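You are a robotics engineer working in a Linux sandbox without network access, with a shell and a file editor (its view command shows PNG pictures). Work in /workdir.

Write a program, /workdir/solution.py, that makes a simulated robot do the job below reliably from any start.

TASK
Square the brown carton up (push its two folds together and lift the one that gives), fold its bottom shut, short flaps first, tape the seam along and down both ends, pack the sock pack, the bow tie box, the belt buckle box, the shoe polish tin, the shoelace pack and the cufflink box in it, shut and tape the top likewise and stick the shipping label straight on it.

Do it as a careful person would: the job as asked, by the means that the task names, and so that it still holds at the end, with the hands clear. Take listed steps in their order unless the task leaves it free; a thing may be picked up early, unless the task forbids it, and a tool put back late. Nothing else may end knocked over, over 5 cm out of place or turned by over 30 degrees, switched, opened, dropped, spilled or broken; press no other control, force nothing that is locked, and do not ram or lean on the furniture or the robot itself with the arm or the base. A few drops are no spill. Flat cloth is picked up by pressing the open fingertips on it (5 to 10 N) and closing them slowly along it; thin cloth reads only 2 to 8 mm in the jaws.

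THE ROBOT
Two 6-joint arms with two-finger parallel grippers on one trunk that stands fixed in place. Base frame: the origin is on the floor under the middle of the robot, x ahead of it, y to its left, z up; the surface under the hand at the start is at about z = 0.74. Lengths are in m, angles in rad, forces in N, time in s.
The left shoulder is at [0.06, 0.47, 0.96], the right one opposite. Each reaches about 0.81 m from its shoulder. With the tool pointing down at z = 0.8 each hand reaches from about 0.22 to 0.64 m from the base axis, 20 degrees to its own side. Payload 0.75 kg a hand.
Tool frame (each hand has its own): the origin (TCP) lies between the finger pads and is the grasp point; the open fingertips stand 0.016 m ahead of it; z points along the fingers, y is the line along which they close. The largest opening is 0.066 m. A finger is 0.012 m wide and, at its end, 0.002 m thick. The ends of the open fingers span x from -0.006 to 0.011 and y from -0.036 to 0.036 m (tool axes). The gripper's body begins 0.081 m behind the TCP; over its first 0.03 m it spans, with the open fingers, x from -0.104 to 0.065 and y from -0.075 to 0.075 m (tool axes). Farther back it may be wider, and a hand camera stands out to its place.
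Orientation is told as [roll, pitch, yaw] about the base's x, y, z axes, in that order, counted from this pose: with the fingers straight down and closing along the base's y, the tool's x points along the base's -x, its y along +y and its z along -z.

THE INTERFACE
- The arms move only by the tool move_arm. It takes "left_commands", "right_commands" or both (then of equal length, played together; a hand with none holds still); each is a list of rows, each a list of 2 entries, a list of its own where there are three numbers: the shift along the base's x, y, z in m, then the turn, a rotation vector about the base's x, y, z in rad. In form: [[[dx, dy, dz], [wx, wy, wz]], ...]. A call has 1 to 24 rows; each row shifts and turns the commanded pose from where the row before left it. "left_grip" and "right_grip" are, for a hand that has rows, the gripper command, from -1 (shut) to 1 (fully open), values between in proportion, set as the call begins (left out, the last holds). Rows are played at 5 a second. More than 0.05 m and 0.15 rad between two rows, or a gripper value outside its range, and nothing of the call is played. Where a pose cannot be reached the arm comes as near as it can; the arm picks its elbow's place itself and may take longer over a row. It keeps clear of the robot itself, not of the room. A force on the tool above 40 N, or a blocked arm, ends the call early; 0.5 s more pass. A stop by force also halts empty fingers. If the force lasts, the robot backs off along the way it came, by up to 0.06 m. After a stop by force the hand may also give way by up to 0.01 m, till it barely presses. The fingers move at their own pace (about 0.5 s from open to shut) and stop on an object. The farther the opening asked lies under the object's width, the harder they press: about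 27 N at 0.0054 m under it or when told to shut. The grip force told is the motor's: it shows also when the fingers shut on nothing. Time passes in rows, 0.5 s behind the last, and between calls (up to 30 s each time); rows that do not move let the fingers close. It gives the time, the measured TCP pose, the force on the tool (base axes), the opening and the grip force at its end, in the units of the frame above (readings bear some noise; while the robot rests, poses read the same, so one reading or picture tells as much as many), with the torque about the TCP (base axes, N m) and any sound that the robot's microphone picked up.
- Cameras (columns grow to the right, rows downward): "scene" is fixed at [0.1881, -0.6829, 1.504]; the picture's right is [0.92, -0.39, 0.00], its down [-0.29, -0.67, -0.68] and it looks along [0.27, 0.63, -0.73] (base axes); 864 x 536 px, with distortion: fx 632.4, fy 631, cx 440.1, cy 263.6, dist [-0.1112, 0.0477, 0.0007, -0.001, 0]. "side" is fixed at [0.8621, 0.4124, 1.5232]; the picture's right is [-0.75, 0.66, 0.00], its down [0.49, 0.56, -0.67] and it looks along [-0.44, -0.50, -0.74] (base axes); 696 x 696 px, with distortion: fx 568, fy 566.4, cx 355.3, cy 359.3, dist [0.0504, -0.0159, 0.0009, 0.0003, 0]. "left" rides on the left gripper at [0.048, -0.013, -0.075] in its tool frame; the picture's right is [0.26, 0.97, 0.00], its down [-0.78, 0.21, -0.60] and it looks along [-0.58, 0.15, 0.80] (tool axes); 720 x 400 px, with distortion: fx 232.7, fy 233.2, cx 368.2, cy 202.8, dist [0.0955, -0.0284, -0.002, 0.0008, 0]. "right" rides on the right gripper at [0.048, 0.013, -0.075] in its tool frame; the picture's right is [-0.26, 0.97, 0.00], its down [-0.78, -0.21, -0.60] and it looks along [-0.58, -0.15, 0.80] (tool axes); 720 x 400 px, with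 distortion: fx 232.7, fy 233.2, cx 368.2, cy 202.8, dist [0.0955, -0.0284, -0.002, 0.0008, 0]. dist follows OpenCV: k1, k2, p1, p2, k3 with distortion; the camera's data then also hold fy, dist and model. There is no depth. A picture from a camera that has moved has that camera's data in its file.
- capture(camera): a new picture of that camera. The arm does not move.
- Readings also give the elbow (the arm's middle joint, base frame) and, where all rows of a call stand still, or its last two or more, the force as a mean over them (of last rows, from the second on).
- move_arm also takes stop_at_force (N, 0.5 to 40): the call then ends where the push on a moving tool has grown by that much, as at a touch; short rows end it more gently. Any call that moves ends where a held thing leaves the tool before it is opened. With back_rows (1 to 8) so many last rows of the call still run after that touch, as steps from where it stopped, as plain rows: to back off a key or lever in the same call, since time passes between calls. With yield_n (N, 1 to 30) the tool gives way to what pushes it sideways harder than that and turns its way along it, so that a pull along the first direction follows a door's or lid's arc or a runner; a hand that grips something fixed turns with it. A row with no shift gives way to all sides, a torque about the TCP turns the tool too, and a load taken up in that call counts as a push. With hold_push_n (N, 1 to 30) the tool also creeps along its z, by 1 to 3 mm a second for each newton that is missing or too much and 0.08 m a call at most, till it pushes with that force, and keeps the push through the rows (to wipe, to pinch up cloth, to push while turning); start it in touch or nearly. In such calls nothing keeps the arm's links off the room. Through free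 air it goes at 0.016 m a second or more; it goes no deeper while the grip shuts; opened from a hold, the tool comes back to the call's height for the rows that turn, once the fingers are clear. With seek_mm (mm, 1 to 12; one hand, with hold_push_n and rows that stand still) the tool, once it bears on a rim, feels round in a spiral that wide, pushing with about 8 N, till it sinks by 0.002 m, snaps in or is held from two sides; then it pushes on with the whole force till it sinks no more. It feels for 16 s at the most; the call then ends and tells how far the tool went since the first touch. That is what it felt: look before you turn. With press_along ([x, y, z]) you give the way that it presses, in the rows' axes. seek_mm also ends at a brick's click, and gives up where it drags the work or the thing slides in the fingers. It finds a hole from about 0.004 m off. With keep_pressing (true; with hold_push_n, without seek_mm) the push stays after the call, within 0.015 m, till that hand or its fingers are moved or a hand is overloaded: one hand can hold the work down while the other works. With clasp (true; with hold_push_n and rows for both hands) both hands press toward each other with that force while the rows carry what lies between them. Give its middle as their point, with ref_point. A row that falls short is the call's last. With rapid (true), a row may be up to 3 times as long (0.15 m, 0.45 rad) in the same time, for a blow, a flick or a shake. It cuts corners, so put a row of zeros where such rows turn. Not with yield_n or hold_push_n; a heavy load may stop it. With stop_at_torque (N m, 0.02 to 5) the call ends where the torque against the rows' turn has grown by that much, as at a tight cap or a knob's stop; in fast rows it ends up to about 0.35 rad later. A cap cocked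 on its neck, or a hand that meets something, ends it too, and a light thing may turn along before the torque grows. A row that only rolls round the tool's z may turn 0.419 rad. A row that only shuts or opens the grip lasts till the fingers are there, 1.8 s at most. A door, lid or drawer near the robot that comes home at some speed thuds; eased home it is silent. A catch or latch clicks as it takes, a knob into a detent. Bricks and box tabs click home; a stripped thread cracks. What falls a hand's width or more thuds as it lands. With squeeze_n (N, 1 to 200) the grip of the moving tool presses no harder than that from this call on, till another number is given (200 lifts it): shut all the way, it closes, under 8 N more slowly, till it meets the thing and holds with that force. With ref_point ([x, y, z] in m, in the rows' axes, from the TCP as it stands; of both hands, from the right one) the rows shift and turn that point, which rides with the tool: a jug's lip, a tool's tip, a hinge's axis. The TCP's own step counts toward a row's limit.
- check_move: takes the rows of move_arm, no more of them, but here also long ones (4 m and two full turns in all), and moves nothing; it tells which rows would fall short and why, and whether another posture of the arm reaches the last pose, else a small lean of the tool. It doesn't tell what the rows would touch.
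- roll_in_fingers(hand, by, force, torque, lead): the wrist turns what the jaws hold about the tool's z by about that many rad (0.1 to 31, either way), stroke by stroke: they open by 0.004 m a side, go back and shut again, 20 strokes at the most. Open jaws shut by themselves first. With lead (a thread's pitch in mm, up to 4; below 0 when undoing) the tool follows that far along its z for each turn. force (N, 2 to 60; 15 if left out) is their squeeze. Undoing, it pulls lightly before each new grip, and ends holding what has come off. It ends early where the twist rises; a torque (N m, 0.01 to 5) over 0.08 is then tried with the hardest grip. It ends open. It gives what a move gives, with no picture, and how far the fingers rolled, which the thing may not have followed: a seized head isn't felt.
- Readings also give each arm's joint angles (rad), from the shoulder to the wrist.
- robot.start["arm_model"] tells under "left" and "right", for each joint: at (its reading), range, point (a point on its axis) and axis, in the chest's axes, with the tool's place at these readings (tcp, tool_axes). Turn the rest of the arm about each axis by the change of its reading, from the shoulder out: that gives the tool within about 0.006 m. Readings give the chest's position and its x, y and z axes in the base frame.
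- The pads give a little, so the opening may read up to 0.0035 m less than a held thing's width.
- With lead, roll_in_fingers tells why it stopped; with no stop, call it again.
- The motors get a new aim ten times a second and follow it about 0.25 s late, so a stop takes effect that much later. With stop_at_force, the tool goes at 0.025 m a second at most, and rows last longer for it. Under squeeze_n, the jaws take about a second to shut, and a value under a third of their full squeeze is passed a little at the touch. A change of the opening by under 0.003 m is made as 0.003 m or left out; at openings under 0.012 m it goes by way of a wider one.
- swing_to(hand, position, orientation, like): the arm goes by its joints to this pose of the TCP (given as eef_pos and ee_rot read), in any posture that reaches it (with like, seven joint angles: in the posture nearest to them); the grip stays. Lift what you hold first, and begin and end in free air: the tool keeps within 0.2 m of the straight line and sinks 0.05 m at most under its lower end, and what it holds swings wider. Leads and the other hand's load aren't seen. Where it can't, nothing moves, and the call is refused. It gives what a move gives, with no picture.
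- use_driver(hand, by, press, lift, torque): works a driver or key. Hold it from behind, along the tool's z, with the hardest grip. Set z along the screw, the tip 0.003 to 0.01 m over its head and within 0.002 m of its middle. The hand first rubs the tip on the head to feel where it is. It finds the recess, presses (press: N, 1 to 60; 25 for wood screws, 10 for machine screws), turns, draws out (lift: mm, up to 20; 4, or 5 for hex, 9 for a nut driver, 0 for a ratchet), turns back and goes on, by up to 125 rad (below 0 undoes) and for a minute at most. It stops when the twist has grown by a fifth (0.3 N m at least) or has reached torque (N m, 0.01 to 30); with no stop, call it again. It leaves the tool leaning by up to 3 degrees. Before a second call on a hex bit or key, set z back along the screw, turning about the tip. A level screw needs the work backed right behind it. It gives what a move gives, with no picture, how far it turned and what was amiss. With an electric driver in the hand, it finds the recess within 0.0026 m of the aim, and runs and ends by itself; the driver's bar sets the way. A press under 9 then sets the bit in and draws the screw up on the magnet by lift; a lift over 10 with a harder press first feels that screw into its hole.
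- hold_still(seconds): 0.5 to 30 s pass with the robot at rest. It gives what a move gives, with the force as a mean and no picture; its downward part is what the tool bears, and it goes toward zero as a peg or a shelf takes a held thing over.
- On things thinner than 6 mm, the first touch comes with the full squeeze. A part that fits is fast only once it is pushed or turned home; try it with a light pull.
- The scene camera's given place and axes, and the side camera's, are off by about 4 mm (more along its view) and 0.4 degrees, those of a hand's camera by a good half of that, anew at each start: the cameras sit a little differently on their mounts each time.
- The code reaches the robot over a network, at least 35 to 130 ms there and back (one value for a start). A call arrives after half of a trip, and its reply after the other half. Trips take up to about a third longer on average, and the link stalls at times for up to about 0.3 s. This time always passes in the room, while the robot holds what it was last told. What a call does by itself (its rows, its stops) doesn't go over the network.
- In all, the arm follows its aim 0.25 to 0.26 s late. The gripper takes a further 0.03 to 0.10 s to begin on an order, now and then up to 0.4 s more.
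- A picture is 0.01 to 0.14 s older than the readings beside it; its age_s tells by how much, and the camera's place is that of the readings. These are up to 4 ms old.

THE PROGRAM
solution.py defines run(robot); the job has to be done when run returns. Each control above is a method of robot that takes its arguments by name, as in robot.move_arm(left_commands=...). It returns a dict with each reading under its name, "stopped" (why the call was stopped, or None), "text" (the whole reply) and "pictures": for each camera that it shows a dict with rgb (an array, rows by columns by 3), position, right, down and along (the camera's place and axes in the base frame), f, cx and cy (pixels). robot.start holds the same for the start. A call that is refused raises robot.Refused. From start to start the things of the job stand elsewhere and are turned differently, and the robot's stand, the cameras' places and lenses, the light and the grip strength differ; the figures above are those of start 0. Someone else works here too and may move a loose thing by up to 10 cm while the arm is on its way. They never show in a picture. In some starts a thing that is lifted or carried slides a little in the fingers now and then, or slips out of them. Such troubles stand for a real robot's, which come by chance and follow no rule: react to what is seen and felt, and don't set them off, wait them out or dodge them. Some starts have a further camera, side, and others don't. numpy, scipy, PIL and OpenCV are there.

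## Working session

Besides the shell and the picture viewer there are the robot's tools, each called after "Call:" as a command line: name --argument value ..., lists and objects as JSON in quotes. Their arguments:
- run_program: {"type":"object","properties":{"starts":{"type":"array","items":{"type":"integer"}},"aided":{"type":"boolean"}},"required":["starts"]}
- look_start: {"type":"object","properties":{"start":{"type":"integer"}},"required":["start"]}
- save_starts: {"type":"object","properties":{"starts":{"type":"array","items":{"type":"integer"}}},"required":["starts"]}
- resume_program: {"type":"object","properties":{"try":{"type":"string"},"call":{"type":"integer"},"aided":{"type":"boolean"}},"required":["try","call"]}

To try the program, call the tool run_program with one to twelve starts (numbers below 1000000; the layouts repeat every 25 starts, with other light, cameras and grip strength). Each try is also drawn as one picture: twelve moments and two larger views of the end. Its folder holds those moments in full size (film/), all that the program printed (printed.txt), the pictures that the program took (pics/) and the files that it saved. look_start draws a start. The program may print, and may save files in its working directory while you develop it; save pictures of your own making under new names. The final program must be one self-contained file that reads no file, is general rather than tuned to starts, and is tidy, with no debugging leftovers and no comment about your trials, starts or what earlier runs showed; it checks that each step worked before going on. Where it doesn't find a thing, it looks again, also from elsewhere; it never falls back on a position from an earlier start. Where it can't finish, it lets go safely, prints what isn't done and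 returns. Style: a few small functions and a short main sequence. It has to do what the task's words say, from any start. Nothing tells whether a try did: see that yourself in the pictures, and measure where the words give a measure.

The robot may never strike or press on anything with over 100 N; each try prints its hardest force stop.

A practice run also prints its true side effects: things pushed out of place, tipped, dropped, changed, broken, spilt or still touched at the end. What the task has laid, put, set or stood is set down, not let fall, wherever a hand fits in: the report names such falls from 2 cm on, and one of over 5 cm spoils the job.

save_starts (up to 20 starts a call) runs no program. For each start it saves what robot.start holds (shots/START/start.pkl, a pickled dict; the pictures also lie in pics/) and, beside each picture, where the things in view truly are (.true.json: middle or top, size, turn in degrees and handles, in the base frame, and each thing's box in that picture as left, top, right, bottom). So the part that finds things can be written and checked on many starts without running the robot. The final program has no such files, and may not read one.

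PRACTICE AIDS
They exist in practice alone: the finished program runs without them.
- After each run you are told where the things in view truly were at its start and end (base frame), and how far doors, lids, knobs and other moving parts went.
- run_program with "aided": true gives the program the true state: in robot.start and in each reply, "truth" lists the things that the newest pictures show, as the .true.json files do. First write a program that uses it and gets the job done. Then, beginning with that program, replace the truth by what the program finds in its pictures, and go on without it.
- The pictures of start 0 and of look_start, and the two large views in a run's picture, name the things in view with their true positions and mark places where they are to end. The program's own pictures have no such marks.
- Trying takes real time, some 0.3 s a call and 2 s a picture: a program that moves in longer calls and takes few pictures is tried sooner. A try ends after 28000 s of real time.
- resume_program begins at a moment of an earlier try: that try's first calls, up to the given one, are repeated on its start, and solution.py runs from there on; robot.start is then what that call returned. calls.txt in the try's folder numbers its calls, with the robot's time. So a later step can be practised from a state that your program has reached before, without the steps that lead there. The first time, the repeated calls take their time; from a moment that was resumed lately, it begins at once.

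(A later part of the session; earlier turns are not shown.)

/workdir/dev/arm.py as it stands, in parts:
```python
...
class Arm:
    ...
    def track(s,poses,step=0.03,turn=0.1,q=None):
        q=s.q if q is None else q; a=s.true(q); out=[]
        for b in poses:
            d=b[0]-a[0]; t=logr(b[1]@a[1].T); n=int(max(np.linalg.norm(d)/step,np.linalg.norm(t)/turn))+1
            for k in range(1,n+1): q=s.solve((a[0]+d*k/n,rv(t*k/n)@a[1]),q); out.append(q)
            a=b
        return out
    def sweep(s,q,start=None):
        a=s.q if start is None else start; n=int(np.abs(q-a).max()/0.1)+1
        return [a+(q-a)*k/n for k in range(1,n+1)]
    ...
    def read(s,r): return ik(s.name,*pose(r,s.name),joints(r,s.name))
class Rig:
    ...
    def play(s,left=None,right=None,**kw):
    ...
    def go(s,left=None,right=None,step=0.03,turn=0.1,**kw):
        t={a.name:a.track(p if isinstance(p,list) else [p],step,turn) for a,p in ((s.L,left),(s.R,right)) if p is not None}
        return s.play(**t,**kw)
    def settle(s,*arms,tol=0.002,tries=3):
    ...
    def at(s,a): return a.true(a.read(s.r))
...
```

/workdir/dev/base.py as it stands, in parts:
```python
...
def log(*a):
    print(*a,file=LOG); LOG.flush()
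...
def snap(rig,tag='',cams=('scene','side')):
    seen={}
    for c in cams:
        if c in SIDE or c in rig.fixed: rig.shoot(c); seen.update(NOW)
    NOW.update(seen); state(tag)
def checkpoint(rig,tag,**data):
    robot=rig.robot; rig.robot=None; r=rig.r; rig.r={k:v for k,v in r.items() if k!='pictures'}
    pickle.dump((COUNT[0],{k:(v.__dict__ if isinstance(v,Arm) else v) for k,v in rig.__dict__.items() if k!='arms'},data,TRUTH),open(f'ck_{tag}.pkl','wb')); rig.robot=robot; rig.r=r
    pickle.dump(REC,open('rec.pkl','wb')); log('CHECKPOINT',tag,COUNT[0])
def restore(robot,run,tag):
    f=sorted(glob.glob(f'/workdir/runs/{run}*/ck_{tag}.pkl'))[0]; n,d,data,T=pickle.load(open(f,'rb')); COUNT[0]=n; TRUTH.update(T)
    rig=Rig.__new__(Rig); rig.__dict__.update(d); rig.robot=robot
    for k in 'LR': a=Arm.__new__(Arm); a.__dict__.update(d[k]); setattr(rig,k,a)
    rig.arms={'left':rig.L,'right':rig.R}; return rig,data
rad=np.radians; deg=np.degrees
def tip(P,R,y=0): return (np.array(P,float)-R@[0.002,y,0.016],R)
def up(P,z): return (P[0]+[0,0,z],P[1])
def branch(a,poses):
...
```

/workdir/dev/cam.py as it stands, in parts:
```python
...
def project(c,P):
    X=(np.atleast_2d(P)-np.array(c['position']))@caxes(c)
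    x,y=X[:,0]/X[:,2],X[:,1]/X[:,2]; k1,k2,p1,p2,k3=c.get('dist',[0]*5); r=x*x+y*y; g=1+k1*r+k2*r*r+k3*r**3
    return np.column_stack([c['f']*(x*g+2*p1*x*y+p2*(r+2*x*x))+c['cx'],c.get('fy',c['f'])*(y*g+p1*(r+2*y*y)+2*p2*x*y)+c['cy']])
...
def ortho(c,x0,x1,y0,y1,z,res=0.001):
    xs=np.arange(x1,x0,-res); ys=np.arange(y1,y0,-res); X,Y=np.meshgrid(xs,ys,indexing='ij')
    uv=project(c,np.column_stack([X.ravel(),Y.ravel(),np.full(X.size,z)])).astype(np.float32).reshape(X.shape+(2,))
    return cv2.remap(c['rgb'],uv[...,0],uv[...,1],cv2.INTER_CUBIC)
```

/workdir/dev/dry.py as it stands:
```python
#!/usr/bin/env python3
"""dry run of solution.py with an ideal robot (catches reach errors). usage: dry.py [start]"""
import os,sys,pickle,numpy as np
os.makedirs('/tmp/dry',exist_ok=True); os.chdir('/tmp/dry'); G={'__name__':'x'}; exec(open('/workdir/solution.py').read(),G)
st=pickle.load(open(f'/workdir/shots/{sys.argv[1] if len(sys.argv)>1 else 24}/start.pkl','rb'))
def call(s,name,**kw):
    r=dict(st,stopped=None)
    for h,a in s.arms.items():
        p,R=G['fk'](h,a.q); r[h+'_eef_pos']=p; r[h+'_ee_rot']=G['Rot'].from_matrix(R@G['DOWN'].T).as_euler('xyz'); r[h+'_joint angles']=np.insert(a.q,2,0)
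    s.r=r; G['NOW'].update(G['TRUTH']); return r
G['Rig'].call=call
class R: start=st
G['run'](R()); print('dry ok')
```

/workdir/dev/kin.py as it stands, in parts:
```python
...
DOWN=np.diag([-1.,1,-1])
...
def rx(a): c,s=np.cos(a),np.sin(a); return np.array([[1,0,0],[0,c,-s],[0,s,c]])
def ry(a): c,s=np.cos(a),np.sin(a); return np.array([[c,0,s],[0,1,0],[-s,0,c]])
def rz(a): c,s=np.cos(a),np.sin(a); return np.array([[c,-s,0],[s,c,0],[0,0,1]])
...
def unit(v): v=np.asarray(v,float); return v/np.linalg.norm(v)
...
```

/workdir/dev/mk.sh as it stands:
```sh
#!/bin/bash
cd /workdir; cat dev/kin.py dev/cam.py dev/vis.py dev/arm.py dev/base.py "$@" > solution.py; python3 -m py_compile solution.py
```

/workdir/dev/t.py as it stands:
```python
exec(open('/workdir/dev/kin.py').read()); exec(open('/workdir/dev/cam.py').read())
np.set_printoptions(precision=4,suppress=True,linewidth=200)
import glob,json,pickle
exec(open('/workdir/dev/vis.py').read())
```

Call:
resume_program --try "006_start24" --call 34 --aided true

```text
start 24: the program ran to its end; ended at 117 s after 32 calls; force stops 0; side effects: none; picture: runs/019_start24/film.png
truly, at the start (base frame, m): brown carton middle [0.43, -0.035, 0.742], turned -90.0 degrees; sock pack middle [0.289, 0.184, 0.759], turned 62.0 degrees; brown carton inside top [0.383, -0.035, 0.828], turned -90.0 degrees; bow tie box middle [0.507, 0.162, 0.753], turned 92.0 degrees; belt buckle box middle [0.39, 0.277, 0.752], turned -87.0 degrees; shoe polish tin middle [0.467, 0.264, 0.751], turned 97.0 degrees; shoelace pack middle [0.601, 0.116, 0.75], turned -1.0 degrees; cufflink box middle [0.305, 0.275, 0.755], turned -95.0 degrees; shipping label middle [0.59, 0.225, 0.815], turned -90.0 degrees;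 small sail middle [0.355, 0.381, 0.779], turned -90.0 degrees; small sail middle [0.355, 0.436, 0.779], turned -90.0 degrees; topmast middle [0.49, 0.355, 0.783], turned -70.0 degrees; brown carton front bottom flap middle [0.334, -0.035, 0.742], turned to 0.0 degrees (shut 90.0, open 0.0); brown carton back bottom flap middle [0.334, -0.205, 0.752], turned to 0.0 degrees (shut 90.0, open 0.0); brown carton left bottom flap middle [0.338, 0.0, 0.749], turned to 0.0 degrees (shut 90.0, open 0.0); brown carton back wall middle [0.43, -0.205, 0.752], turned to 178.0 degrees (shut 90.0, open 0.0)
truly, at the end (base frame, m): brown carton middle [0.43, -0.035, 0.742], turned -90.0 degrees; sock pack middle [0.289, 0.184, 0.759], turned 62.0 degrees; brown carton inside top [0.383, -0.035, 0.828], turned -90.0 degrees; bow tie box middle [0.507, 0.162, 0.753], turned 92.0 degrees; belt buckle box middle [0.39, 0.277, 0.752], turned -87.0 degrees; shoe polish tin middle [0.467, 0.264, 0.751], turned 97.0 degrees; shoelace pack middle [0.601, 0.116, 0.75], turned -1.0 degrees; cufflink box middle [0.305, 0.275, 0.755], turned -95.0 degrees; shipping label middle [0.59, 0.225, 0.815], turned -90.0 degrees; blue tape gun middle [0.439, -0.443, 0.769], turned 5.0 degrees; brown carton right bottom flap middle [0.338, -0.24, 0.745], turned to -0.0 degrees (shut 90.0, open 0.0); brown carton right wall middle [0.43, -0.24, 0.745], turned to 2.0 degrees (shut 90.0, open 0.0); small sail middle [0.355, 0.491, 0.779], turned -90.0 degrees; brown carton back bottom flap middle [0.334, -0.205, 0.752], turned to 0.0 degrees (shut 90.0, open 0.0); small sail middle [0.355, 0.436, 0.779], turned -90.0 degrees; brown carton back wall middle [0.43, -0.205, 0.752], turned to 178.0 degrees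 (shut 90.0, open 0.0)
truly, parts that move: brown carton front bottom flap turns from 90 (shut) to 0 (open) degrees: 0 at the start, 0 to 0 on the way, 0 at the end; brown carton back bottom flap turns from 90 (shut) to 0 (open) degrees: 0 at the start, 0 to 0 on the way, 0 at the end; brown carton left bottom flap turns from 90 (shut) to 0 (open) degrees: 0 at the start, 0 to 0 on the way, 0 at the end; brown carton back wall turns from 90 (shut) to 0 (open) degrees: 178 at the start, 178 to 178 on the way, 178 at the end; brown carton right wall turns from 90 (shut) to 0 (open) degrees: 2 at the start, 2 to 2 on the way, 2 at the end; brown carton right bottom flap turns from 90 (shut) to 0 (open) degrees: -0 at the start, -0 to -0 on the way, -0 at the end; brown carton right top flap turns from 90 (shut) to 0 (open) degrees: -0 at the start, -0 to -0 on the way, -0 at the end; brown carton back top flap turns from 90 (shut) to 0 (open) degrees: 0 at the start, 0 to 0 on the way, 0 at the end
```

```bash
cd /workdir; W=130 dev/lg '!!|^no'; python3 dev/mont.py 0 right 0.9 2 - 1:
```

```text
/workdir/runs/019_start24 6
```

View /workdir/v/m.png

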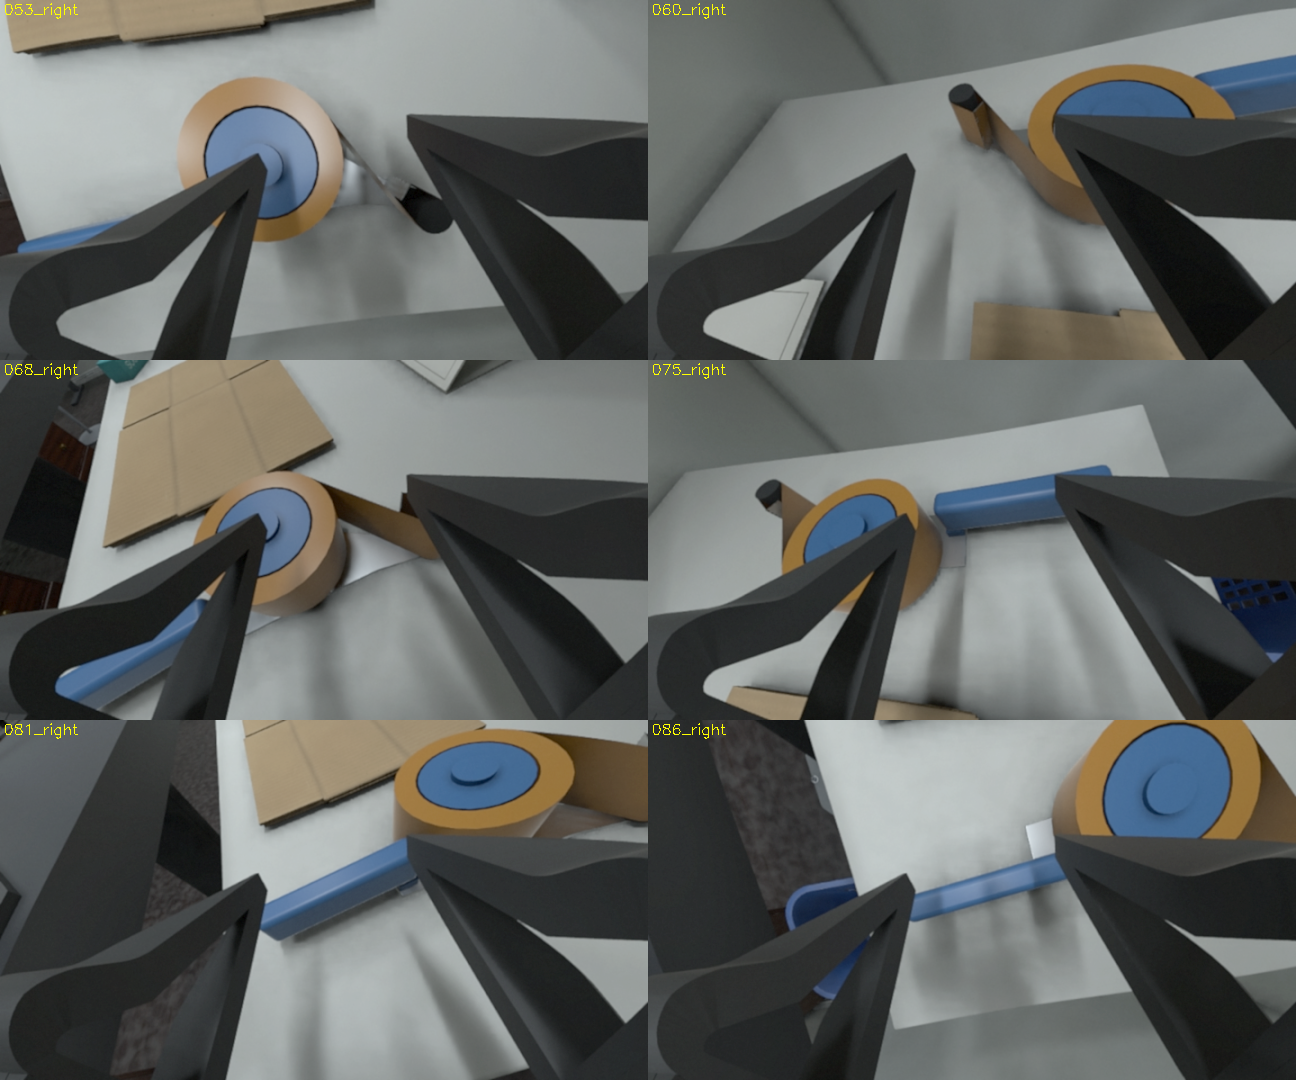

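```bash
cd /workdir; cat > dev/a6.py <<'E'
exec(open('/workdir/dev/t.py').read())
S=pickle.load(open('runs/019_start24/shots.pkl','rb'))
def o(c,z,box,res):
    im=ortho(c,*box,z,res)[:,:,::-1].copy(); im=(255*(im/255.)**0.55).astype(np.uint8)
    for x in np.arange(np.ceil(box[0]*50)/50,box[1],0.02):
        for y in np.arange(np.ceil(box[2]*50)/50,box[3],0.02): cv2.circle(im,(int((box[3]-y)/res),int((box[1]-x)/res)),1,(0,0,255),-1)
    return im
a=o(S[0],0.785,(0.26,0.62,-0.54,-0.36),0.0005); b=o(S[1],0.794,(0.44,0.62,-0.50,-0.36),0.00025)
def z(c,P,r,s):
    u=project(c,P)[0].astype(int); im=c['rgb'][max(u[1]-r,0):u[1]+r,u[0]-r:u[0]+r,::-1]; return (255*(cv2.resize(im,(s,s),interpolation=cv2.INTER_CUBIC)/255.)**0.55).astype(np.uint8)
cv2.imwrite('v/m.png',np.hstack([a[:720],b[:720],np.vstack([z(S[2],[0.57,-0.43,0.77],55,360),z(S[3],[0.56,-0.43,0.77],55,360)])]))
E
python3 dev/a6.py
```

```text
(no output)
```

View /workdir/v/m.png

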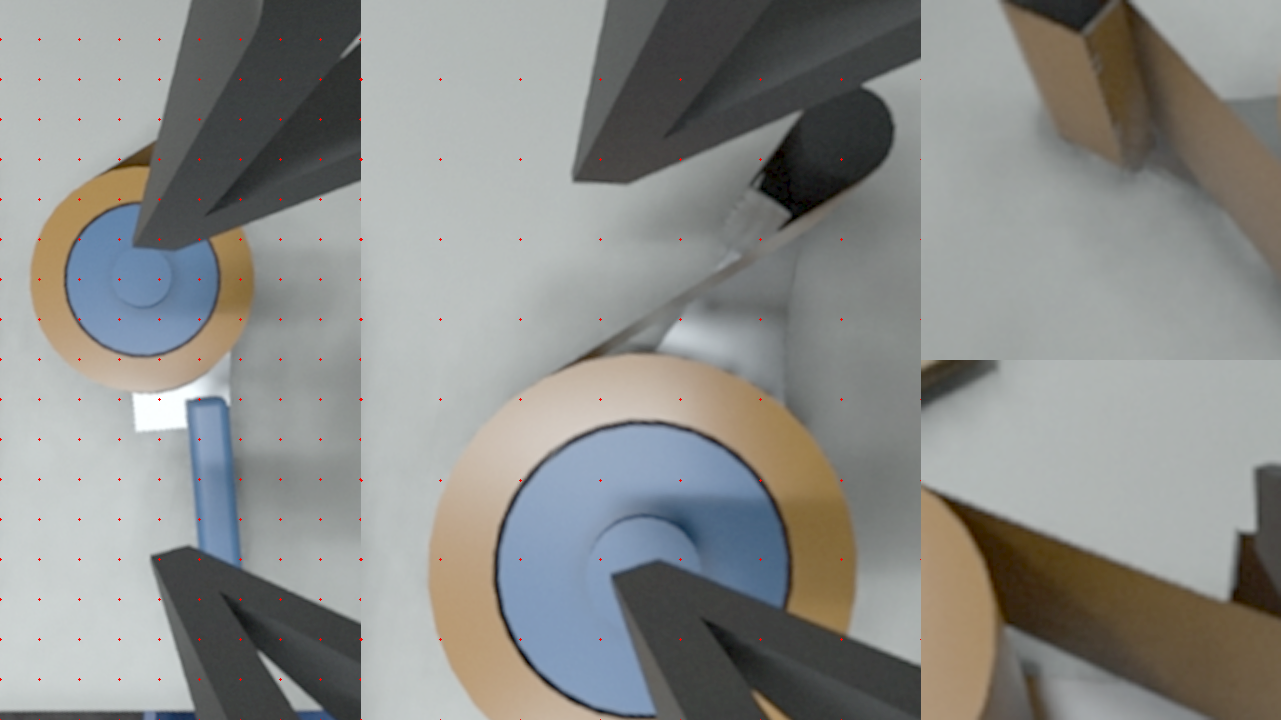

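```bash
cd /workdir
cat > dev/e8.py <<'E'
GRIP=np.array([-0.19,0.034,-0.004])
def held(p,G): return (np.array(p)+G@GRIP,G@DOWN)
def gunR(n,t,a):
    X=-(np.cos(a)*n+np.sin(a)*t); Z=np.cross(n,t); return np.column_stack([X,np.cross(Z,X),Z])
def gstate(rig,tag,cams=('scene','side')):
    snap(rig,tag,cams); g=NOW.get('blue tape gun'); p,Rm=rig.at(rig.R)
    if g: log('  @@',tag,'handle in tool',np.round(Rm.T@(np.array(g['handles'][0])-p),3),'centre',np.round(Rm.T@(np.array(g['centre'])-p),3),[k for k in NOW if 'tape' in k])
def run(robot):
    rig,d=restore(robot,'006','cal'); L,R=rig.L,rig.R
    P=held([0.587,-0.481,0.769],rz(rad(5))); rig.play(right=R.sweep(branch(R,[up(P,0.1),P])),right_grip=0.5); rig.go(right=up(P,0.02)); rig.settle(R); rig.go(right=P,step=0.01); rig.settle(R)
    gstate(rig,'pre',['side']); rig.play(right=[R.q]*5,right_grip=-1); gstate(rig,'shut',['side','right'])
    rig.go(right=up(P,0.1),step=0.015); gstate(rig,'lift',['side','right']); rig.call('hold_still',seconds=5); gstate(rig,'wait',['side'])
    n=np.array([0,0,1.]); t=unit([-0.755,0.656,0]); S=np.array([0.50,-0.22,0.764])
    path=[held(S+t*s,gunR(n,t,rad(30))) for s in (0,0.08,0.16)]
    rig.go(right=up(P,0.25)); rig.play(right=R.sweep(branch(R,[up(path[0],0.1)]+path))); gstate(rig,'turned',['side','scene','right'])
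    rig.go(right=up(path[0],0.02)); gstate(rig,'near',['side','scene']); checkpoint(rig,'gun')
E
dev/mk.sh dev/e8.py; dev/dry.py 2>&1 | tail -3
```

```text
dry ok
```

Call:
resume_program --try "006_start24" --call 34 --aided true

```text
start 24: the program ran to its end; ended at 84 s after 25 calls; force stops 0; side effects: tape gun is still touched; picture: runs/020_start24/film.png
truly, at the start (base frame, m): brown carton middle [0.43, -0.035, 0.742], turned -90.0 degrees; sock pack middle [0.289, 0.184, 0.759], turned 62.0 degrees; brown carton inside top [0.383, -0.035, 0.828], turned -90.0 degrees; bow tie box middle [0.507, 0.162, 0.753], turned 92.0 degrees; belt buckle box middle [0.39, 0.277, 0.752], turned -87.0 degrees; shoe polish tin middle [0.467, 0.264, 0.751], turned 97.0 degrees; shoelace pack middle [0.601, 0.116, 0.75], turned -1.0 degrees; cufflink box middle [0.305, 0.275, 0.755], turned -95.0 degrees; shipping label middle [0.59, 0.225, 0.815], turned -90.0 degrees; small sail middle [0.355, 0.381, 0.779], turned -90.0 degrees; small sail middle [0.355, 0.436, 0.779], turned -90.0 degrees; topmast middle [0.49, 0.355, 0.783], turned -70.0 degrees; brown carton front bottom flap middle [0.334, -0.035, 0.742], turned to 0.0 degrees (shut 90.0, open 0.0); brown carton back bottom flap middle [0.334, -0.205, 0.752], turned to 0.0 degrees (shut 90.0, open 0.0); brown carton left bottom flap middle [0.338, 0.0, 0.749], turned to 0.0 degrees (shut 90.0, open 0.0); brown carton back wall middle [0.43, -0.205, 0.752], turned to 178.0 degrees (shut 90.0, open 0.0)
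truly, at the end (base frame, m): brown carton middle [0.43, -0.035, 0.742], turned -90.0 degrees; sock pack middle [0.289, 0.184, 0.759], turned 62.0 degrees; brown carton inside top [0.383, -0.035, 0.828], turned -90.0 degrees; bow tie box middle [0.507, 0.162, 0.753], turned 92.0 degrees; belt buckle box middle [0.39, 0.277, 0.752], turned -87.0 degrees; shoe polish tin middle [0.467, 0.264, 0.751], turned 97.0 degrees; shoelace pack middle [0.601, 0.116, 0.75], turned -1.0 degrees; cufflink box middle [0.305, 0.275, 0.755], turned -95.0 degrees; shipping label middle [0.59, 0.225, 0.815], turned -90.0 degrees; blue tape gun middle [0.502, -0.174, 0.928], turned 17.0 degrees; brown carton back wall middle [0.43, -0.205, 0.752], turned to 178.0 degrees (shut 90.0, open 0.0); brown carton back top flap middle [0.526, -0.205, 0.752], turned to 0.0 degrees (shut 90.0, open 0.0); brown carton back bottom flap middle [0.334, -0.205, 0.752], turned to 0.0 degrees (shut 90.0, open 0.0); brown carton front top flap middle [0.526, -0.035, 0.742], turned to 0.0 degrees (shut 90.0, open 0.0); brown carton left wall middle [0.43, 0.0, 0.749], turned to 2.0 degrees (shut 90.0, open 0.0); small sail middle [0.355, 0.491, 0.779], turned -90.0 degrees
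truly, parts that move: brown carton front bottom flap turns from 90 (shut) to 0 (open) degrees: 0 at the start, 0 to 0 on the way, 0 at the end; brown carton back bottom flap turns from 90 (shut) to 0 (open) degrees: 0 at the start, 0 to 0 on the way, 0 at the end; brown carton left bottom flap turns from 90 (shut) to 0 (open) degrees: 0 at the start, 0 to 0 on the way, 0 at the end; brown carton back wall turns from 90 (shut) to 0 (open) degrees: 178 at the start, 178 to 178 on the way, 178 at the end; brown carton right wall turns from 90 (shut) to 0 (open) degrees: 2 at the start, 2 to 2 on the way, 2 at the end; brown carton right bottom flap turns from 90 (shut) to 0 (open) degrees: -0 at the start, -0 to -0 on the way, -0 at the end; brown carton right top flap turns from 90 (shut) to 0 (open) degrees: -0 at the start, -0 to -0 on the way, -0 at the end; brown carton back top flap turns from 90 (shut) to 0 (open) degrees: 0 at the start, 0 to 0 on the way, 0 at the end
```

```bash
cd /workdir; W=170 dev/lg '!!|@@| r at|CHECK'; python3 dev/mont.py 0 side,right 0.6 3 - 2,4,5,8,9
```

```text
35 r at [ 0.391 -0.461 0.863] err [-4 2 -2] rot [-2 7 3] F [1.3,0.2,3.4] w 0.05 q [ 0.06 0.11 2.14 -0.07 0.9 -0.03]
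36 r at [ 0.39 -0.461 0.784] err [-5 2 -1] rot [-4 9 9] F [1.3,0.1,3.4] w 0.05 q [ 0.06 0.31 2.2 -0.08 0.64 -0.02]
37 r at [ 0.397 -0.464 0.785] err [3 0 0] rot [ 1 -4 -5] F [-7.0,1.7,2.3] w 0.05 q [ 0.05 0.32 2.18 -0.07 0.64 -0.03]
38 r at [ 0.394 -0.464 0.786] err [-1 -1 1] rot [ 5 0 -5] F [6.5,0.1,-5.3] w 0.05 q [ 0.05 0.31 2.19 -0.06 0.64 -0.04]
39 r at [ 0.392 -0.465 0.764] err [-2 -1 -1] rot [ 2 9 -2] F [0.1,-0.6,3.4] w 0.05 q [ 0.05 0.37 2.19 -0.07 0.58 -0.03]
40 r at [ 0.398 -0.464 0.768] err [ 3 -1 3] rot [ -1 -14 -6] F [0.4,0.2,-4.7] w 0.05 q [ 0.05 0.36 2.19 -0.07 0.57 -0.02]
41 r at [ 0.395 -0.464 0.766] err [0 0 1] rot [ 3 2 -1] F [-6.5,-1.5,2.2] w 0.05 q [ 0.05 0.37 2.18 -0.07 0.58 -0.03]
 @@ pre handle in tool [ 0.048 -0. -0.003] centre [-0.045 0.017 -0.003] ['blue tape gun']
43 r at [ 0.395 -0.464 0.766] err [0 0 1] rot [5 3 4] F [-4.9,0.1,2.4] w 0.0217 q [ 0.05 0.37 2.18 -0.06 0.58 -0.04]
 @@ shut handle in tool [ 0.048 0.002 -0.003] centre [-0.046 0.018 -0.003] ['blue tape gun']
46 r at [ 0.392 -0.464 0.864] err [-2 0 -1] rot [ 9 14 9] F [0.9,0.0,-9.7] w 0.0218 q [ 0.05 0.12 2.12 -0.06 0.91 -0.05]
 @@ lift handle in tool [ 0.038 0.003 -0.022] centre [-0.044 0.019 0.025] ['blue tape gun']
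 @@ wait handle in tool [ 0.038 0.002 -0.021] centre [-0.044 0.019 0.026] ['blue tape gun']
51 r at [ 0.392 -0.463 1.012] err [-2 1 -3] rot [ 8 19 12] F [0.5,0.3,-9.1] w 0.0217 q [ 0.06 -0.08 1.83 -0.06 1.41 -0.05]
52 r at [ 0.507 -0.244 1.008] err [ 54 -70 -37] rot [-631 -136 -184] F [0.7,0.7,0.8] w 0.0217 q [ 0.44 0.05 2.19 -0.42 -0.37 2.34]
53 r at [ 0.452 -0.177 1.036] err [ -1 -3 -10] rot [-19 20 0] F [0.7,0.4,0.9] w 0.0217 q [ 0.54 0.08 2.27 -0.51 -0.81 2.94]
 @@ turned handle in tool [ 0.029 -0.002 -0.024] centre [-0.042 0.016 0.036] ['blue tape gun']
57 r at [ 0.452 -0.177 0.957] err [-1 -3 -9] rot [-16 19 -4] F [1.7,0.7,0.6] w 0.0217 q [ 0.54 0.32 2.32 -0.42 -1.07 2.79]
 @@ near handle in tool [ 0.029 -0.002 -0.024] centre [-0.042 0.017 0.036] ['blue tape gun']
CHECKPOINT gun 59
/workdir/runs/020_start24 5
```

View /workdir/v/m.png

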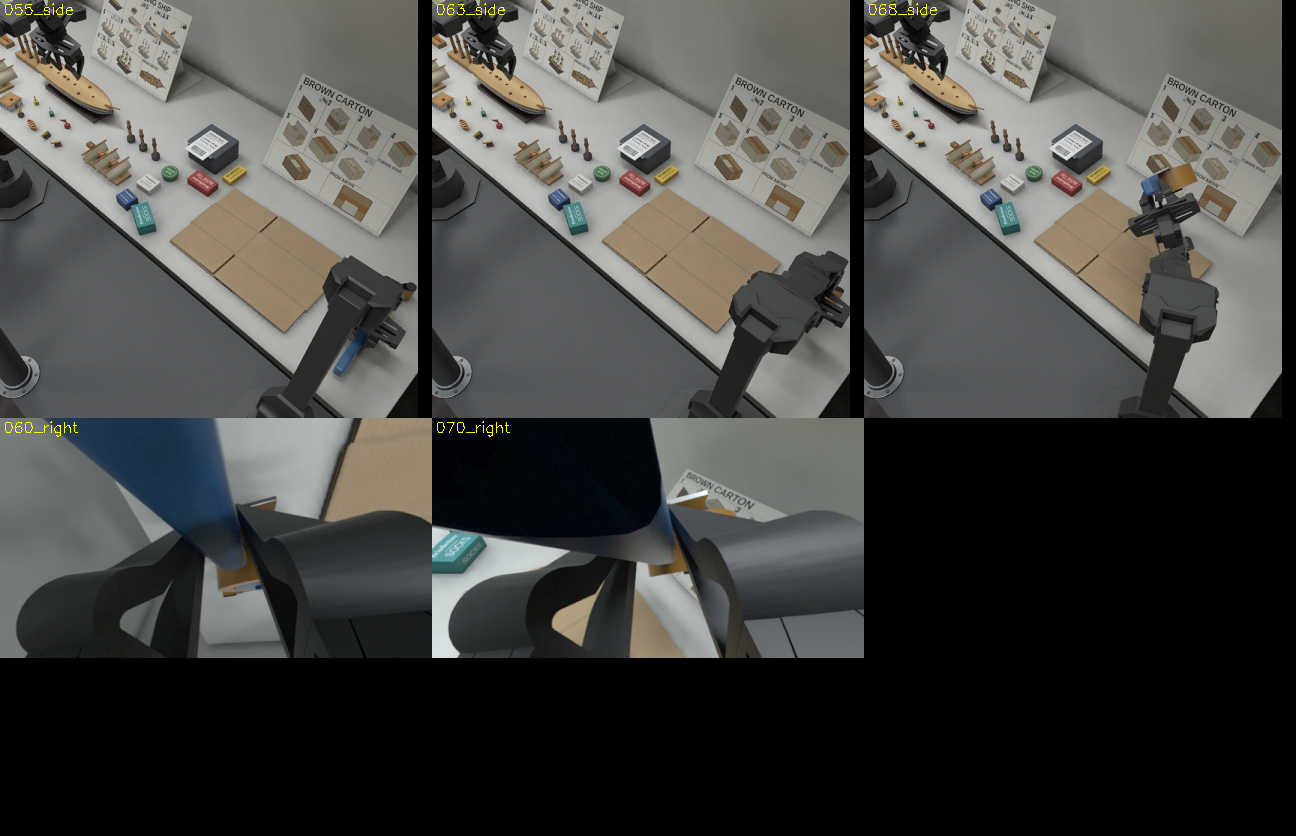

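```bash
cd /workdir; cat > dev/gun.py <<'E'
def gunR(n,t,a):
    X=-(np.cos(a)*n+np.sin(a)*t); Z=np.cross(n,t); return np.column_stack([X,np.cross(Z,X),Z])
def gstate(rig,tag,cams=('scene','side')):
    snap(rig,tag,cams); g=NOW.get('blue tape gun'); p,Rm=rig.at(rig.R)
    if g:
        h=Rm.T@(np.array(g['handles'][0])-p); c=Rm.T@(np.array(g['centre'])-p); log('  @@',tag,'handle in tool',np.round(h,3),'centre',np.round(c,3),'w',rig.r['right_width'],rig.r['right_grip_force'],'F',rig.r['right_force'],[k for k in NOW if 'tape' in k and 'gun' not in k])
E
cat > dev/e8.py <<'E'
def run(robot):
    rig,d=restore(robot,'006','cal'); L,R=rig.L,rig.R; G=rz(rad(5)); O=np.array([0.587,-0.481,0.769])
    P=tip(O+G@[-0.103,0.059,0.024],G@DOWN); rig.play(right=R.sweep(branch(R,[up(P,0.1),P])),right_grip=0.5); rig.go(right=up(P,0.012)); rig.settle(R); rig.go(right=up(P,-0.002),step=0.005)
    gstate(rig,'pre',['side']); rig.play(right=[R.q]*5,right_grip=-1); gstate(rig,'shut',['side','right'])
    rig.go(right=up(P,0.04),step=0.01); gstate(rig,'lift',['scene','side','right']); rig.go(right=up(P,0.0),step=0.01); rig.play(right=[R.q]*5,right_grip=0.5); rig.go(right=up(P,0.08)); gstate(rig,'back',['side'])
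    g=NOW['blue tape gun']; G=rz(rad(g['yaw'])); O=np.array(g['handles'][0])-G@[-0.238,0.034,0]
    P=tip(O+G@[-0.172,0.034,-0.024],G@ry(-rad(30))@DOWN); back=lambda s:(P[0]-P[1][:,2]*s,P[1]); rig.go(right=up(back(0.06),0.05),right_grip=0.3); rig.go(right=back(0.05)); rig.settle(R); rig.go(right=P,step=0.01)
    gstate(rig,'pre',['side']); rig.play(right=[R.q]*5,right_grip=-1); gstate(rig,'shut',['side','right'])
    rig.go(right=up(P,0.1),step=0.015); gstate(rig,'lift',['scene','side','right']); rig.call('hold_still',seconds=5); gstate(rig,'wait',['side']); checkpoint(rig,'gun',P=P,G=G,O=O)
E
dev/mk.sh dev/gun.py dev/e8.py; dev/dry.py 2>&1 | tail -3
```

```text
  File "<string>", line 166, in track
  File "<string>", line 160, in solve
x.Unreachable: right [ 0.4065 -0.4628  0.8599] [ 0.0368 -0.0453  2.4794 -3.0822 -0.1893  2.9754]
```

Call:
resume_program --try "006_start24" --call 34 --aided true

```text
start 24: the program crashed; ended at 79 s after 26 calls; force stops 0; side effects: tape gun is still touched; picture: runs/021_start24/film.png
truly, at the start (base frame, m): brown carton middle [0.43, -0.035, 0.742], turned -90.0 degrees; sock pack middle [0.289, 0.184, 0.759], turned 62.0 degrees; brown carton inside top [0.383, -0.035, 0.828], turned -90.0 degrees; bow tie box middle [0.507, 0.162, 0.753], turned 92.0 degrees; belt buckle box middle [0.39, 0.277, 0.752], turned -87.0 degrees; shoe polish tin middle [0.467, 0.264, 0.751], turned 97.0 degrees; shoelace pack middle [0.601, 0.116, 0.75], turned -1.0 degrees; cufflink box middle [0.305, 0.275, 0.755], turned -95.0 degrees; shipping label middle [0.59, 0.225, 0.815], turned -90.0 degrees; small sail middle [0.355, 0.381, 0.779], turned -90.0 degrees; small sail middle [0.355, 0.436, 0.779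], turned -90.0 degrees; topmast middle [0.49, 0.355, 0.783], turned -70.0 degrees; brown carton front bottom flap middle [0.334, -0.035, 0.742], turned to 0.0 degrees (shut 90.0, open 0.0); brown carton back bottom flap middle [0.334, -0.205, 0.752], turned to 0.0 degrees (shut 90.0, open 0.0); brown carton left bottom flap middle [0.338, 0.0, 0.749], turned to 0.0 degrees (shut 90.0, open 0.0); brown carton back wall middle [0.43, -0.205, 0.752], turned to 178.0 degrees (shut 90.0, open 0.0)
truly, at the end (base frame, m): brown carton middle [0.43, -0.035, 0.742], turned -90.0 degrees; sock pack middle [0.289, 0.184, 0.759], turned 62.0 degrees; brown carton inside top [0.383, -0.035, 0.828], turned -90.0 degrees; bow tie box middle [0.507, 0.162, 0.753], turned 92.0 degrees; belt buckle box middle [0.39, 0.277, 0.752], turned -87.0 degrees; shoe polish tin middle [0.467, 0.264, 0.751], turned 97.0 degrees; shoelace pack middle [0.601, 0.116, 0.75], turned -1.0 degrees; cufflink box middle [0.305, 0.275, 0.755], turned -95.0 degrees; shipping label middle [0.59, 0.225, 0.815], turned -90.0 degrees; blue tape gun middle [0.437, -0.443, 0.769], turned 6.0 degrees; brown carton right wall middle [0.43, -0.24, 0.745], turned to 2.0 degrees (shut 90.0, open 0.0); brown carton right bottom flap middle [0.338, -0.24, 0.745], turned to -0.0 degrees (shut 90.0, open 0.0); brown carton back wall middle [0.43, -0.205, 0.752], turned to 178.0 degrees (shut 90.0, open 0.0); brown carton back bottom flap middle [0.334, -0.205, 0.752], turned to 0.0 degrees (shut 90.0, open 0.0); small sail middle [0.355, 0.491, 0.779], turned -90.0 degrees; small sail middle [0.355, 0.436, 0.779], turned -90.0 degrees
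truly, parts that move: brown carton front bottom flap turns from 90 (shut) to 0 (open) degrees: 0 at the start, 0 to 0 on the way, 0 at the end; brown carton back bottom flap turns from 90 (shut) to 0 (open) degrees: 0 at the start, 0 to 0 on the way, 0 at the end; brown carton left bottom flap turns from 90 (shut) to 0 (open) degrees: 0 at the start, 0 to 0 on the way, 0 at the end; brown carton back wall turns from 90 (shut) to 0 (open) degrees: 178 at the start, 178 to 178 on the way, 178 at the end; brown carton right wall turns from 90 (shut) to 0 (open) degrees: 2 at the start, 2 to 2 on the way, 2 at the end; brown carton right top flap turns from 90 (shut) to 0 (open) degrees: -0 at the start, -0 to -0 on the way, -0 at the end; brown carton back top flap turns from 90 (shut) to 0 (open) degrees: 0 at the start, 0 to 0 on the way, 0 at the end; brown carton right bottom flap turns from 90 (shut) to 0 (open) degrees: -0 at the start, -0 to -0 on the way, -0 at the end
Traceback (most recent call last):
  File "solution.py", line 324, in run
    rig.go(right=up(P,0.1),step=0.015); gstate(rig,'lift',['scene','side','right']); rig.call('hold_still',seconds=5); gstate(rig,'wait',['side']); checkpoint(rig,'gun',P=P,G=G,O=O)
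    ~~~~~~^^^^^^^^^^^^^^^^^^^^^^^^^^^^
  File "solution.py", line 203, in go
    t={a.name:a.track(p if isinstance(p,list) else [p],step,turn) for a,p in ((s.L,left),(s.R,right)) if p is not None}
              ~~~~~~~^^^^^^^^^^^^^^^^^^^^^^^^^^^^^^^^^^^^^^^^^^^^
  File "solution.py", line 166, in track
    for k in range(1,n+1): q=s.solve((a[0]+d*k/n,rv(t*k/n)@a[1]),q); out.append(q)
                             ~~~~~~~^^^^^^^^^^^^^^^^^^^^^^^^^^^^^^^
  File "solution.py", line 160, in solve
    if (q<LO+0.03).any() or (q>HI-0.03).any() or q[2]<0.5: raise Unreachable(f'{s.name} {P[0]} {q}')
                                                           ^^^^^^^^^^^^^^^^^^^^^^^^^^^^^^^^^^^^^^^^^
<run_path>.Unreachable: right [ 0.4045 -0.4638  0.8599] [ 0.0329 -0.051   2.4865 -3.071  -0.1883  2.9609]
```

```bash
cd /workdir; W=170 dev/lg '!!|@@|CHECK'; W=100 dev/lg ' r at' | sed -n 3,8p
```

```text
 @@ pre handle in tool [ 0.138 -0.026 0.038] centre [ 0.044 -0.009 0.038] w 0.05 0.1 F [1.1,1.1,5.6] []
 @@ shut handle in tool [ 0.139 -0.027 0.037] centre [ 0.045 -0.009 0.038] w 0.0272 28.2 F [4.1,0.9,8.6] []
 @@ lift handle in tool [ 0.139 -0.027 0.039] centre [ 0.045 -0.009 0.038] w 0.0274 28.0 F [1.3,1.1,-10.0] []
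 @@ back handle in tool [ 0.145 -0.025 0.12 ] centre [ 0.051 -0.009 0.121] w 0.0493 0.1 F [0.0,1.0,-4.8] []
 !! ["right hand out of reach,approached as far as the arm can: row 2 (row 2: the arm can't take that pose from this posture; short by 0.026 m and 0.017 rad)"]
 !! ["right hand out of reach,approached as far as the arm can: row 1 (row 1: the arm can't take that pose from this posture; short by 0.01 m and 0.017 rad)"]
 !! ["right hand out of reach,approached as far as the arm can: row 1 (row 1: the arm can't take that pose from this posture; short by 0.009 m and 0.017 rad)"]
 !! ["right hand out of reach,approached as far as the arm can: row 1 (row 1: the arm can't take that pose from this posture; short by 0.006 m and 0.017 rad)"]
 @@ pre handle in tool [ 0.054 0.001 -0.019] centre [-0.028 0.019 0.027] w 0.0433 0.2 F [-4.9,-1.0,5.2] []
 @@ shut handle in tool [ 0.054 0.001 -0.019] centre [-0.027 0.02 0.027] w 0.0218 28.2 F [-3.2,0.6,5.8] []
                             ~~~~~~~^^^^^^^^^^^^^^^^^^^^^^^^^^^^^^^
  File "solution.py", line 160, in solve
    if (q<LO+0.03).any() or (q>HI-0.03).any() or q[2]<0.5: raise Unreachable(f'{s.name} {P[0]} {q}')
                                                           ^^^^^^^^^^^^^^^^^^^^^^^^^^^^^^^^^^^^^^^^^
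<run_path>.Unreachable: right [ 0.4045 -0.4638  0.8599] [ 0.0329 -0.051   2.4865 -3.071  -0.1883  2.9609]
37 r at [ 0.483 -0.431 0.821] err [2 0 0] rot [ 5 -4 0] F [-9.0,0.6,1.5] w 0.05 q [ 0.12 0.44 1.79 -
38 r at [ 0.482 -0.431 0.807] err [1 0 0] rot [ 7 -2 0] F [1.1,1.1,5.6] w 0.05 q [ 0.12 0.46 1.8 -0.
40 r at [ 0.482 -0.431 0.807] err [1 0 0] rot [ 7 -6 -1] F [4.1,0.9,8.6] w 0.0272 q [ 0.12 0.46 1.8 
43 r at [ 0.481 -0.43 0.846] err [-1 1 -3] rot [11 6 5] F [1.3,1.1,-10.0] w 0.0274 q [ 0.12 0.39 1.7
47 r at [ 0.481 -0.431 0.807] err [-1 0 -2] rot [7 5 5] F [-1.1,0.6,4.9] w 0.0274 q [ 0.12 0.46 1.8 
48 r at [ 0.481 -0.431 0.807] err [ 0 0 -2] rot [9 1 4] F [1.7,1.0,5.5] w 0.0493 q [ 0.12 0.46 1.8 -
```

```bash
cd /workdir
cat >> dev/gun.py <<'E'
HUB=np.array([-0.103,0.059,0.022]); GT=rz(rad(60))@DOWN
def held(p,G): return tip(np.array(p)+G@HUB,G@GT)
def gun_pose(rig):
    p,Rm=rig.at(rig.R); G=Rm@GT.T; return p+Rm@[0.002,0,0.016]-G@HUB,G
E
cat > dev/e8.py <<'E'
def run(robot):
    rig,d=restore(robot,'006','cal'); L,R=rig.L,rig.R; G=rz(rad(5)); O=np.array([0.587,-0.481,0.769])
    P=held(O,G); rig.play(right=R.sweep(branch(R,[up(P,0.1),P])),right_grip=0.5); rig.go(right=up(P,0.012)); rig.settle(R); rig.go(right=up(P,-0.001),step=0.005)
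    rig.play(right=[R.q]*5,right_grip=-1); gstate(rig,'shut',['side','right']); R.push=np.array([0,0,3.])
    rig.go(right=up(P,0.2),step=0.02); gstate(rig,'lift',['scene'])
    n=np.array([0,0,1.]); t=unit([-0.5,0.866,0]); S=np.array([0.48,-0.29,0.764])
    Q=lambda s,h=0,a=30:held(S+t*s+n*h,gunR(n,t,rad(a)))
    rig.play(right=R.sweep(branch(R,[Q(0,0.12),Q(0),Q(0.15)]))); gstate(rig,'turned',['side','scene','right'])
    H=tip([0.46,0.03,0.748],rx(-0.5)@DOWN); rig.play(left=L.sweep(branch(L,[up(H,0.08),H])),left_grip=-1); rig.go(left=H); L.push=np.array([0,0,-12.]); rig.play(left=[L.q]*2)
    rig.go(right=Q(0,0.015)); rig.settle(R); gstate(rig,'near',['side','scene']); checkpoint(rig,'gun')
    rig.go(right=Q(0),step=0.005); R.push=np.array([0,0,-3.]); rig.play(right=[R.q]*3); gstate(rig,'touch',['side','right','left'])
    for s in (0.02,0.06,0.12): rig.go(right=Q(s,-0.002),step=0.01); gstate(rig,s,['side','scene','right'])
    checkpoint(rig,'laid'); R.push=np.array([0,0,3.])
    rig.go(right=Q(0.12,0.04),step=0.01); gstate(rig,'up',['side','scene','right'])
    rig.go(right=Q(0.15,0.06),step=0.01); gstate(rig,'up',['side','scene','right'])
E
dev/mk.sh dev/gun.py dev/e8.py; dev/dry.py 2>&1 | tail -3
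```

```text
dry ok
```

Call:
resume_program --try "006_start24" --call 34 --aided true

```text
start 24: the program ran to its end; ended at 94 s after 47 calls; force stops 0; side effects: prize carton left is still touched; tape gun is still touched; picture: runs/022_start24/film.png
truly, at the start (base frame, m): brown carton middle [0.43, -0.035, 0.742], turned -90.0 degrees; sock pack middle [0.289, 0.184, 0.759], turned 62.0 degrees; brown carton inside top [0.383, -0.035, 0.828], turned -90.0 degrees; bow tie box middle [0.507, 0.162, 0.753], turned 92.0 degrees; belt buckle box middle [0.39, 0.277, 0.752], turned -87.0 degrees; shoe polish tin middle [0.467, 0.264, 0.751], turned 97.0 degrees; shoelace pack middle [0.601, 0.116, 0.75], turned -1.0 degrees; cufflink box middle [0.305, 0.275, 0.755], turned -95.0 degrees; shipping label middle [0.59, 0.225, 0.815], turned -90.0 degrees; small sail middle [0.355, 0.381, 0.779], turned -90.0 degrees; small sail middle [0.355, 0.436, 0.779], turned -90.0 degrees; topmast middle [0.49, 0.355, 0.783], turned -70.0 degrees; brown carton front bottom flap middle [0.334, -0.035, 0.742], turned to 0.0 degrees (shut 90.0, open 0.0); brown carton back bottom flap middle [0.334, -0.205, 0.752], turned to 0.0 degrees (shut 90.0, open 0.0); brown carton left bottom flap middle [0.338, 0.0, 0.749], turned to 0.0 degrees (shut 90.0, open 0.0); brown carton back wall middle [0.43, -0.205, 0.752], turned to 178.0 degrees (shut 90.0, open 0.0)
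truly, at the end (base frame, m): brown carton middle [0.43, -0.036, 0.742], turned -90.0 degrees; sock pack middle [0.289, 0.184, 0.759], turned 62.0 degrees; brown carton inside top [0.383, -0.036, 0.828], turned -90.0 degrees; bow tie box middle [0.507, 0.162, 0.753], turned 92.0 degrees; belt buckle box middle [0.39, 0.277, 0.752], turned -87.0 degrees; shoe polish tin middle [0.467, 0.264, 0.751], turned 97.0 degrees; shoelace pack middle [0.601, 0.116, 0.75], turned -1.0 degrees; cufflink box middle [0.305, 0.275, 0.755], turned -95.0 degrees; shipping label middle [0.59, 0.225, 0.815], turned -90.0 degrees; blue tape gun middle [0.39, -0.135, 0.974], turned -59.0 degrees; brown carton left wall middle [0.43, -0.001, 0.748], turned to 2.0 degrees (shut 90.0, open 0.0); brown carton left top flap middle [0.523, -0.001, 0.748], turned to 0.0 degrees (shut 90.0, open 0.0); brown carton front top flap middle [0.527, -0.036, 0.742], turned to 0.1 degrees (shut 90.0, open 0.0); brown carton left bottom flap middle [0.338, 0.0, 0.748], turned to 0.0 degrees (shut 90.0, open 0.0); brown carton front bottom flap middle [0.334, -0.036, 0.742], turned to 0.0 degrees (shut 90.0, open 0.0); brown carton back bottom flap middle [0.334, -0.205, 0.752], turned to 0.0 degrees (shut 90.0, open 0.0)
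truly, parts that move: brown carton front bottom flap turns from 90 (shut) to 0 (open) degrees: 0 at the start, 0 to 0 on the way, 0 at the end; brown carton back bottom flap turns from 90 (shut) to 0 (open) degrees: 0 at the start, 0 to 0 on the way, 0 at the end; brown carton left bottom flap turns from 90 (shut) to 0 (open) degrees: 0 at the start, 0 to 0 on the way, 0 at the end; brown carton back wall turns from 90 (shut) to 0 (open) degrees: 178 at the start, 178 to 178 on the way, 178 at the end; brown carton right wall turns from 90 (shut) to 0 (open) degrees: 2 at the start, 2 to 2 on the way, 2 at the end; brown carton right top flap turns from 90 (shut) to 0 (open) degrees: -0 at the start, -0 to -0 on the way, -0 at the end; brown carton back top flap turns from 90 (shut) to 0 (open) degrees: 0 at the start, 0 to 0 on the way, 0 at the end; brown carton right bottom flap turns from 90 (shut) to 0 (open) degrees: -0 at the start, -0 to -0 on the way, -0 at the end
```

```bash
cd /workdir; W=170 dev/lg '!!|@@|CHECK'; python3 dev/mont.py 0 right 0.6 3 - 2:
```

```text
 @@ shut handle in tool [0.09 0.104 0.038] centre [0.03 0.031 0.038] w 0.0274 28.4 F [-2.8,-0.6,5.8] []
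 @@ lift handle in tool [0.089 0.105 0.041] centre [0.028 0.031 0.04 ] w 0.0274 28.1 F [1.1,0.0,-8.2] []
 @@ turned handle in tool [0.094 0.1 0.039] centre [0.033 0.028 0.039] w 0.0274 28.0 F [8.7,2.2,-10.5] []
 @@ near handle in tool [0.094 0.101 0.039] centre [0.032 0.029 0.04 ] w 0.0274 28.0 F [4.9,0.3,-13.4] []
CHECKPOINT gun 56
 @@ touch handle in tool [0.094 0.101 0.039] centre [0.032 0.029 0.04 ] w 0.0274 28.1 F [0.0,-0.7,5.1] []
 @@ 0.02 handle in tool [0.094 0.102 0.04 ] centre [0.032 0.029 0.04 ] w 0.0274 27.9 F [3.7,-0.5,6.8] []
 @@ 0.06 handle in tool [0.094 0.102 0.04 ] centre [0.031 0.029 0.04 ] w 0.0274 27.6 F [-0.2,-1.8,4.6] []
 @@ 0.12 handle in tool [0.092 0.102 0.041] centre [0.031 0.029 0.04 ] w 0.0274 28.3 F [-1.4,-3.3,9.3] []
CHECKPOINT laid 73
 @@ up handle in tool [0.093 0.102 0.04 ] centre [0.031 0.03 0.04 ] w 0.0274 28.2 F [2.7,4.3,-14.5] []
 @@ up handle in tool [0.092 0.102 0.041] centre [0.03 0.029 0.04 ] w 0.0274 28.3 F [-1.4,-2.0,-13.4] []
/workdir/runs/022_start24 6
```

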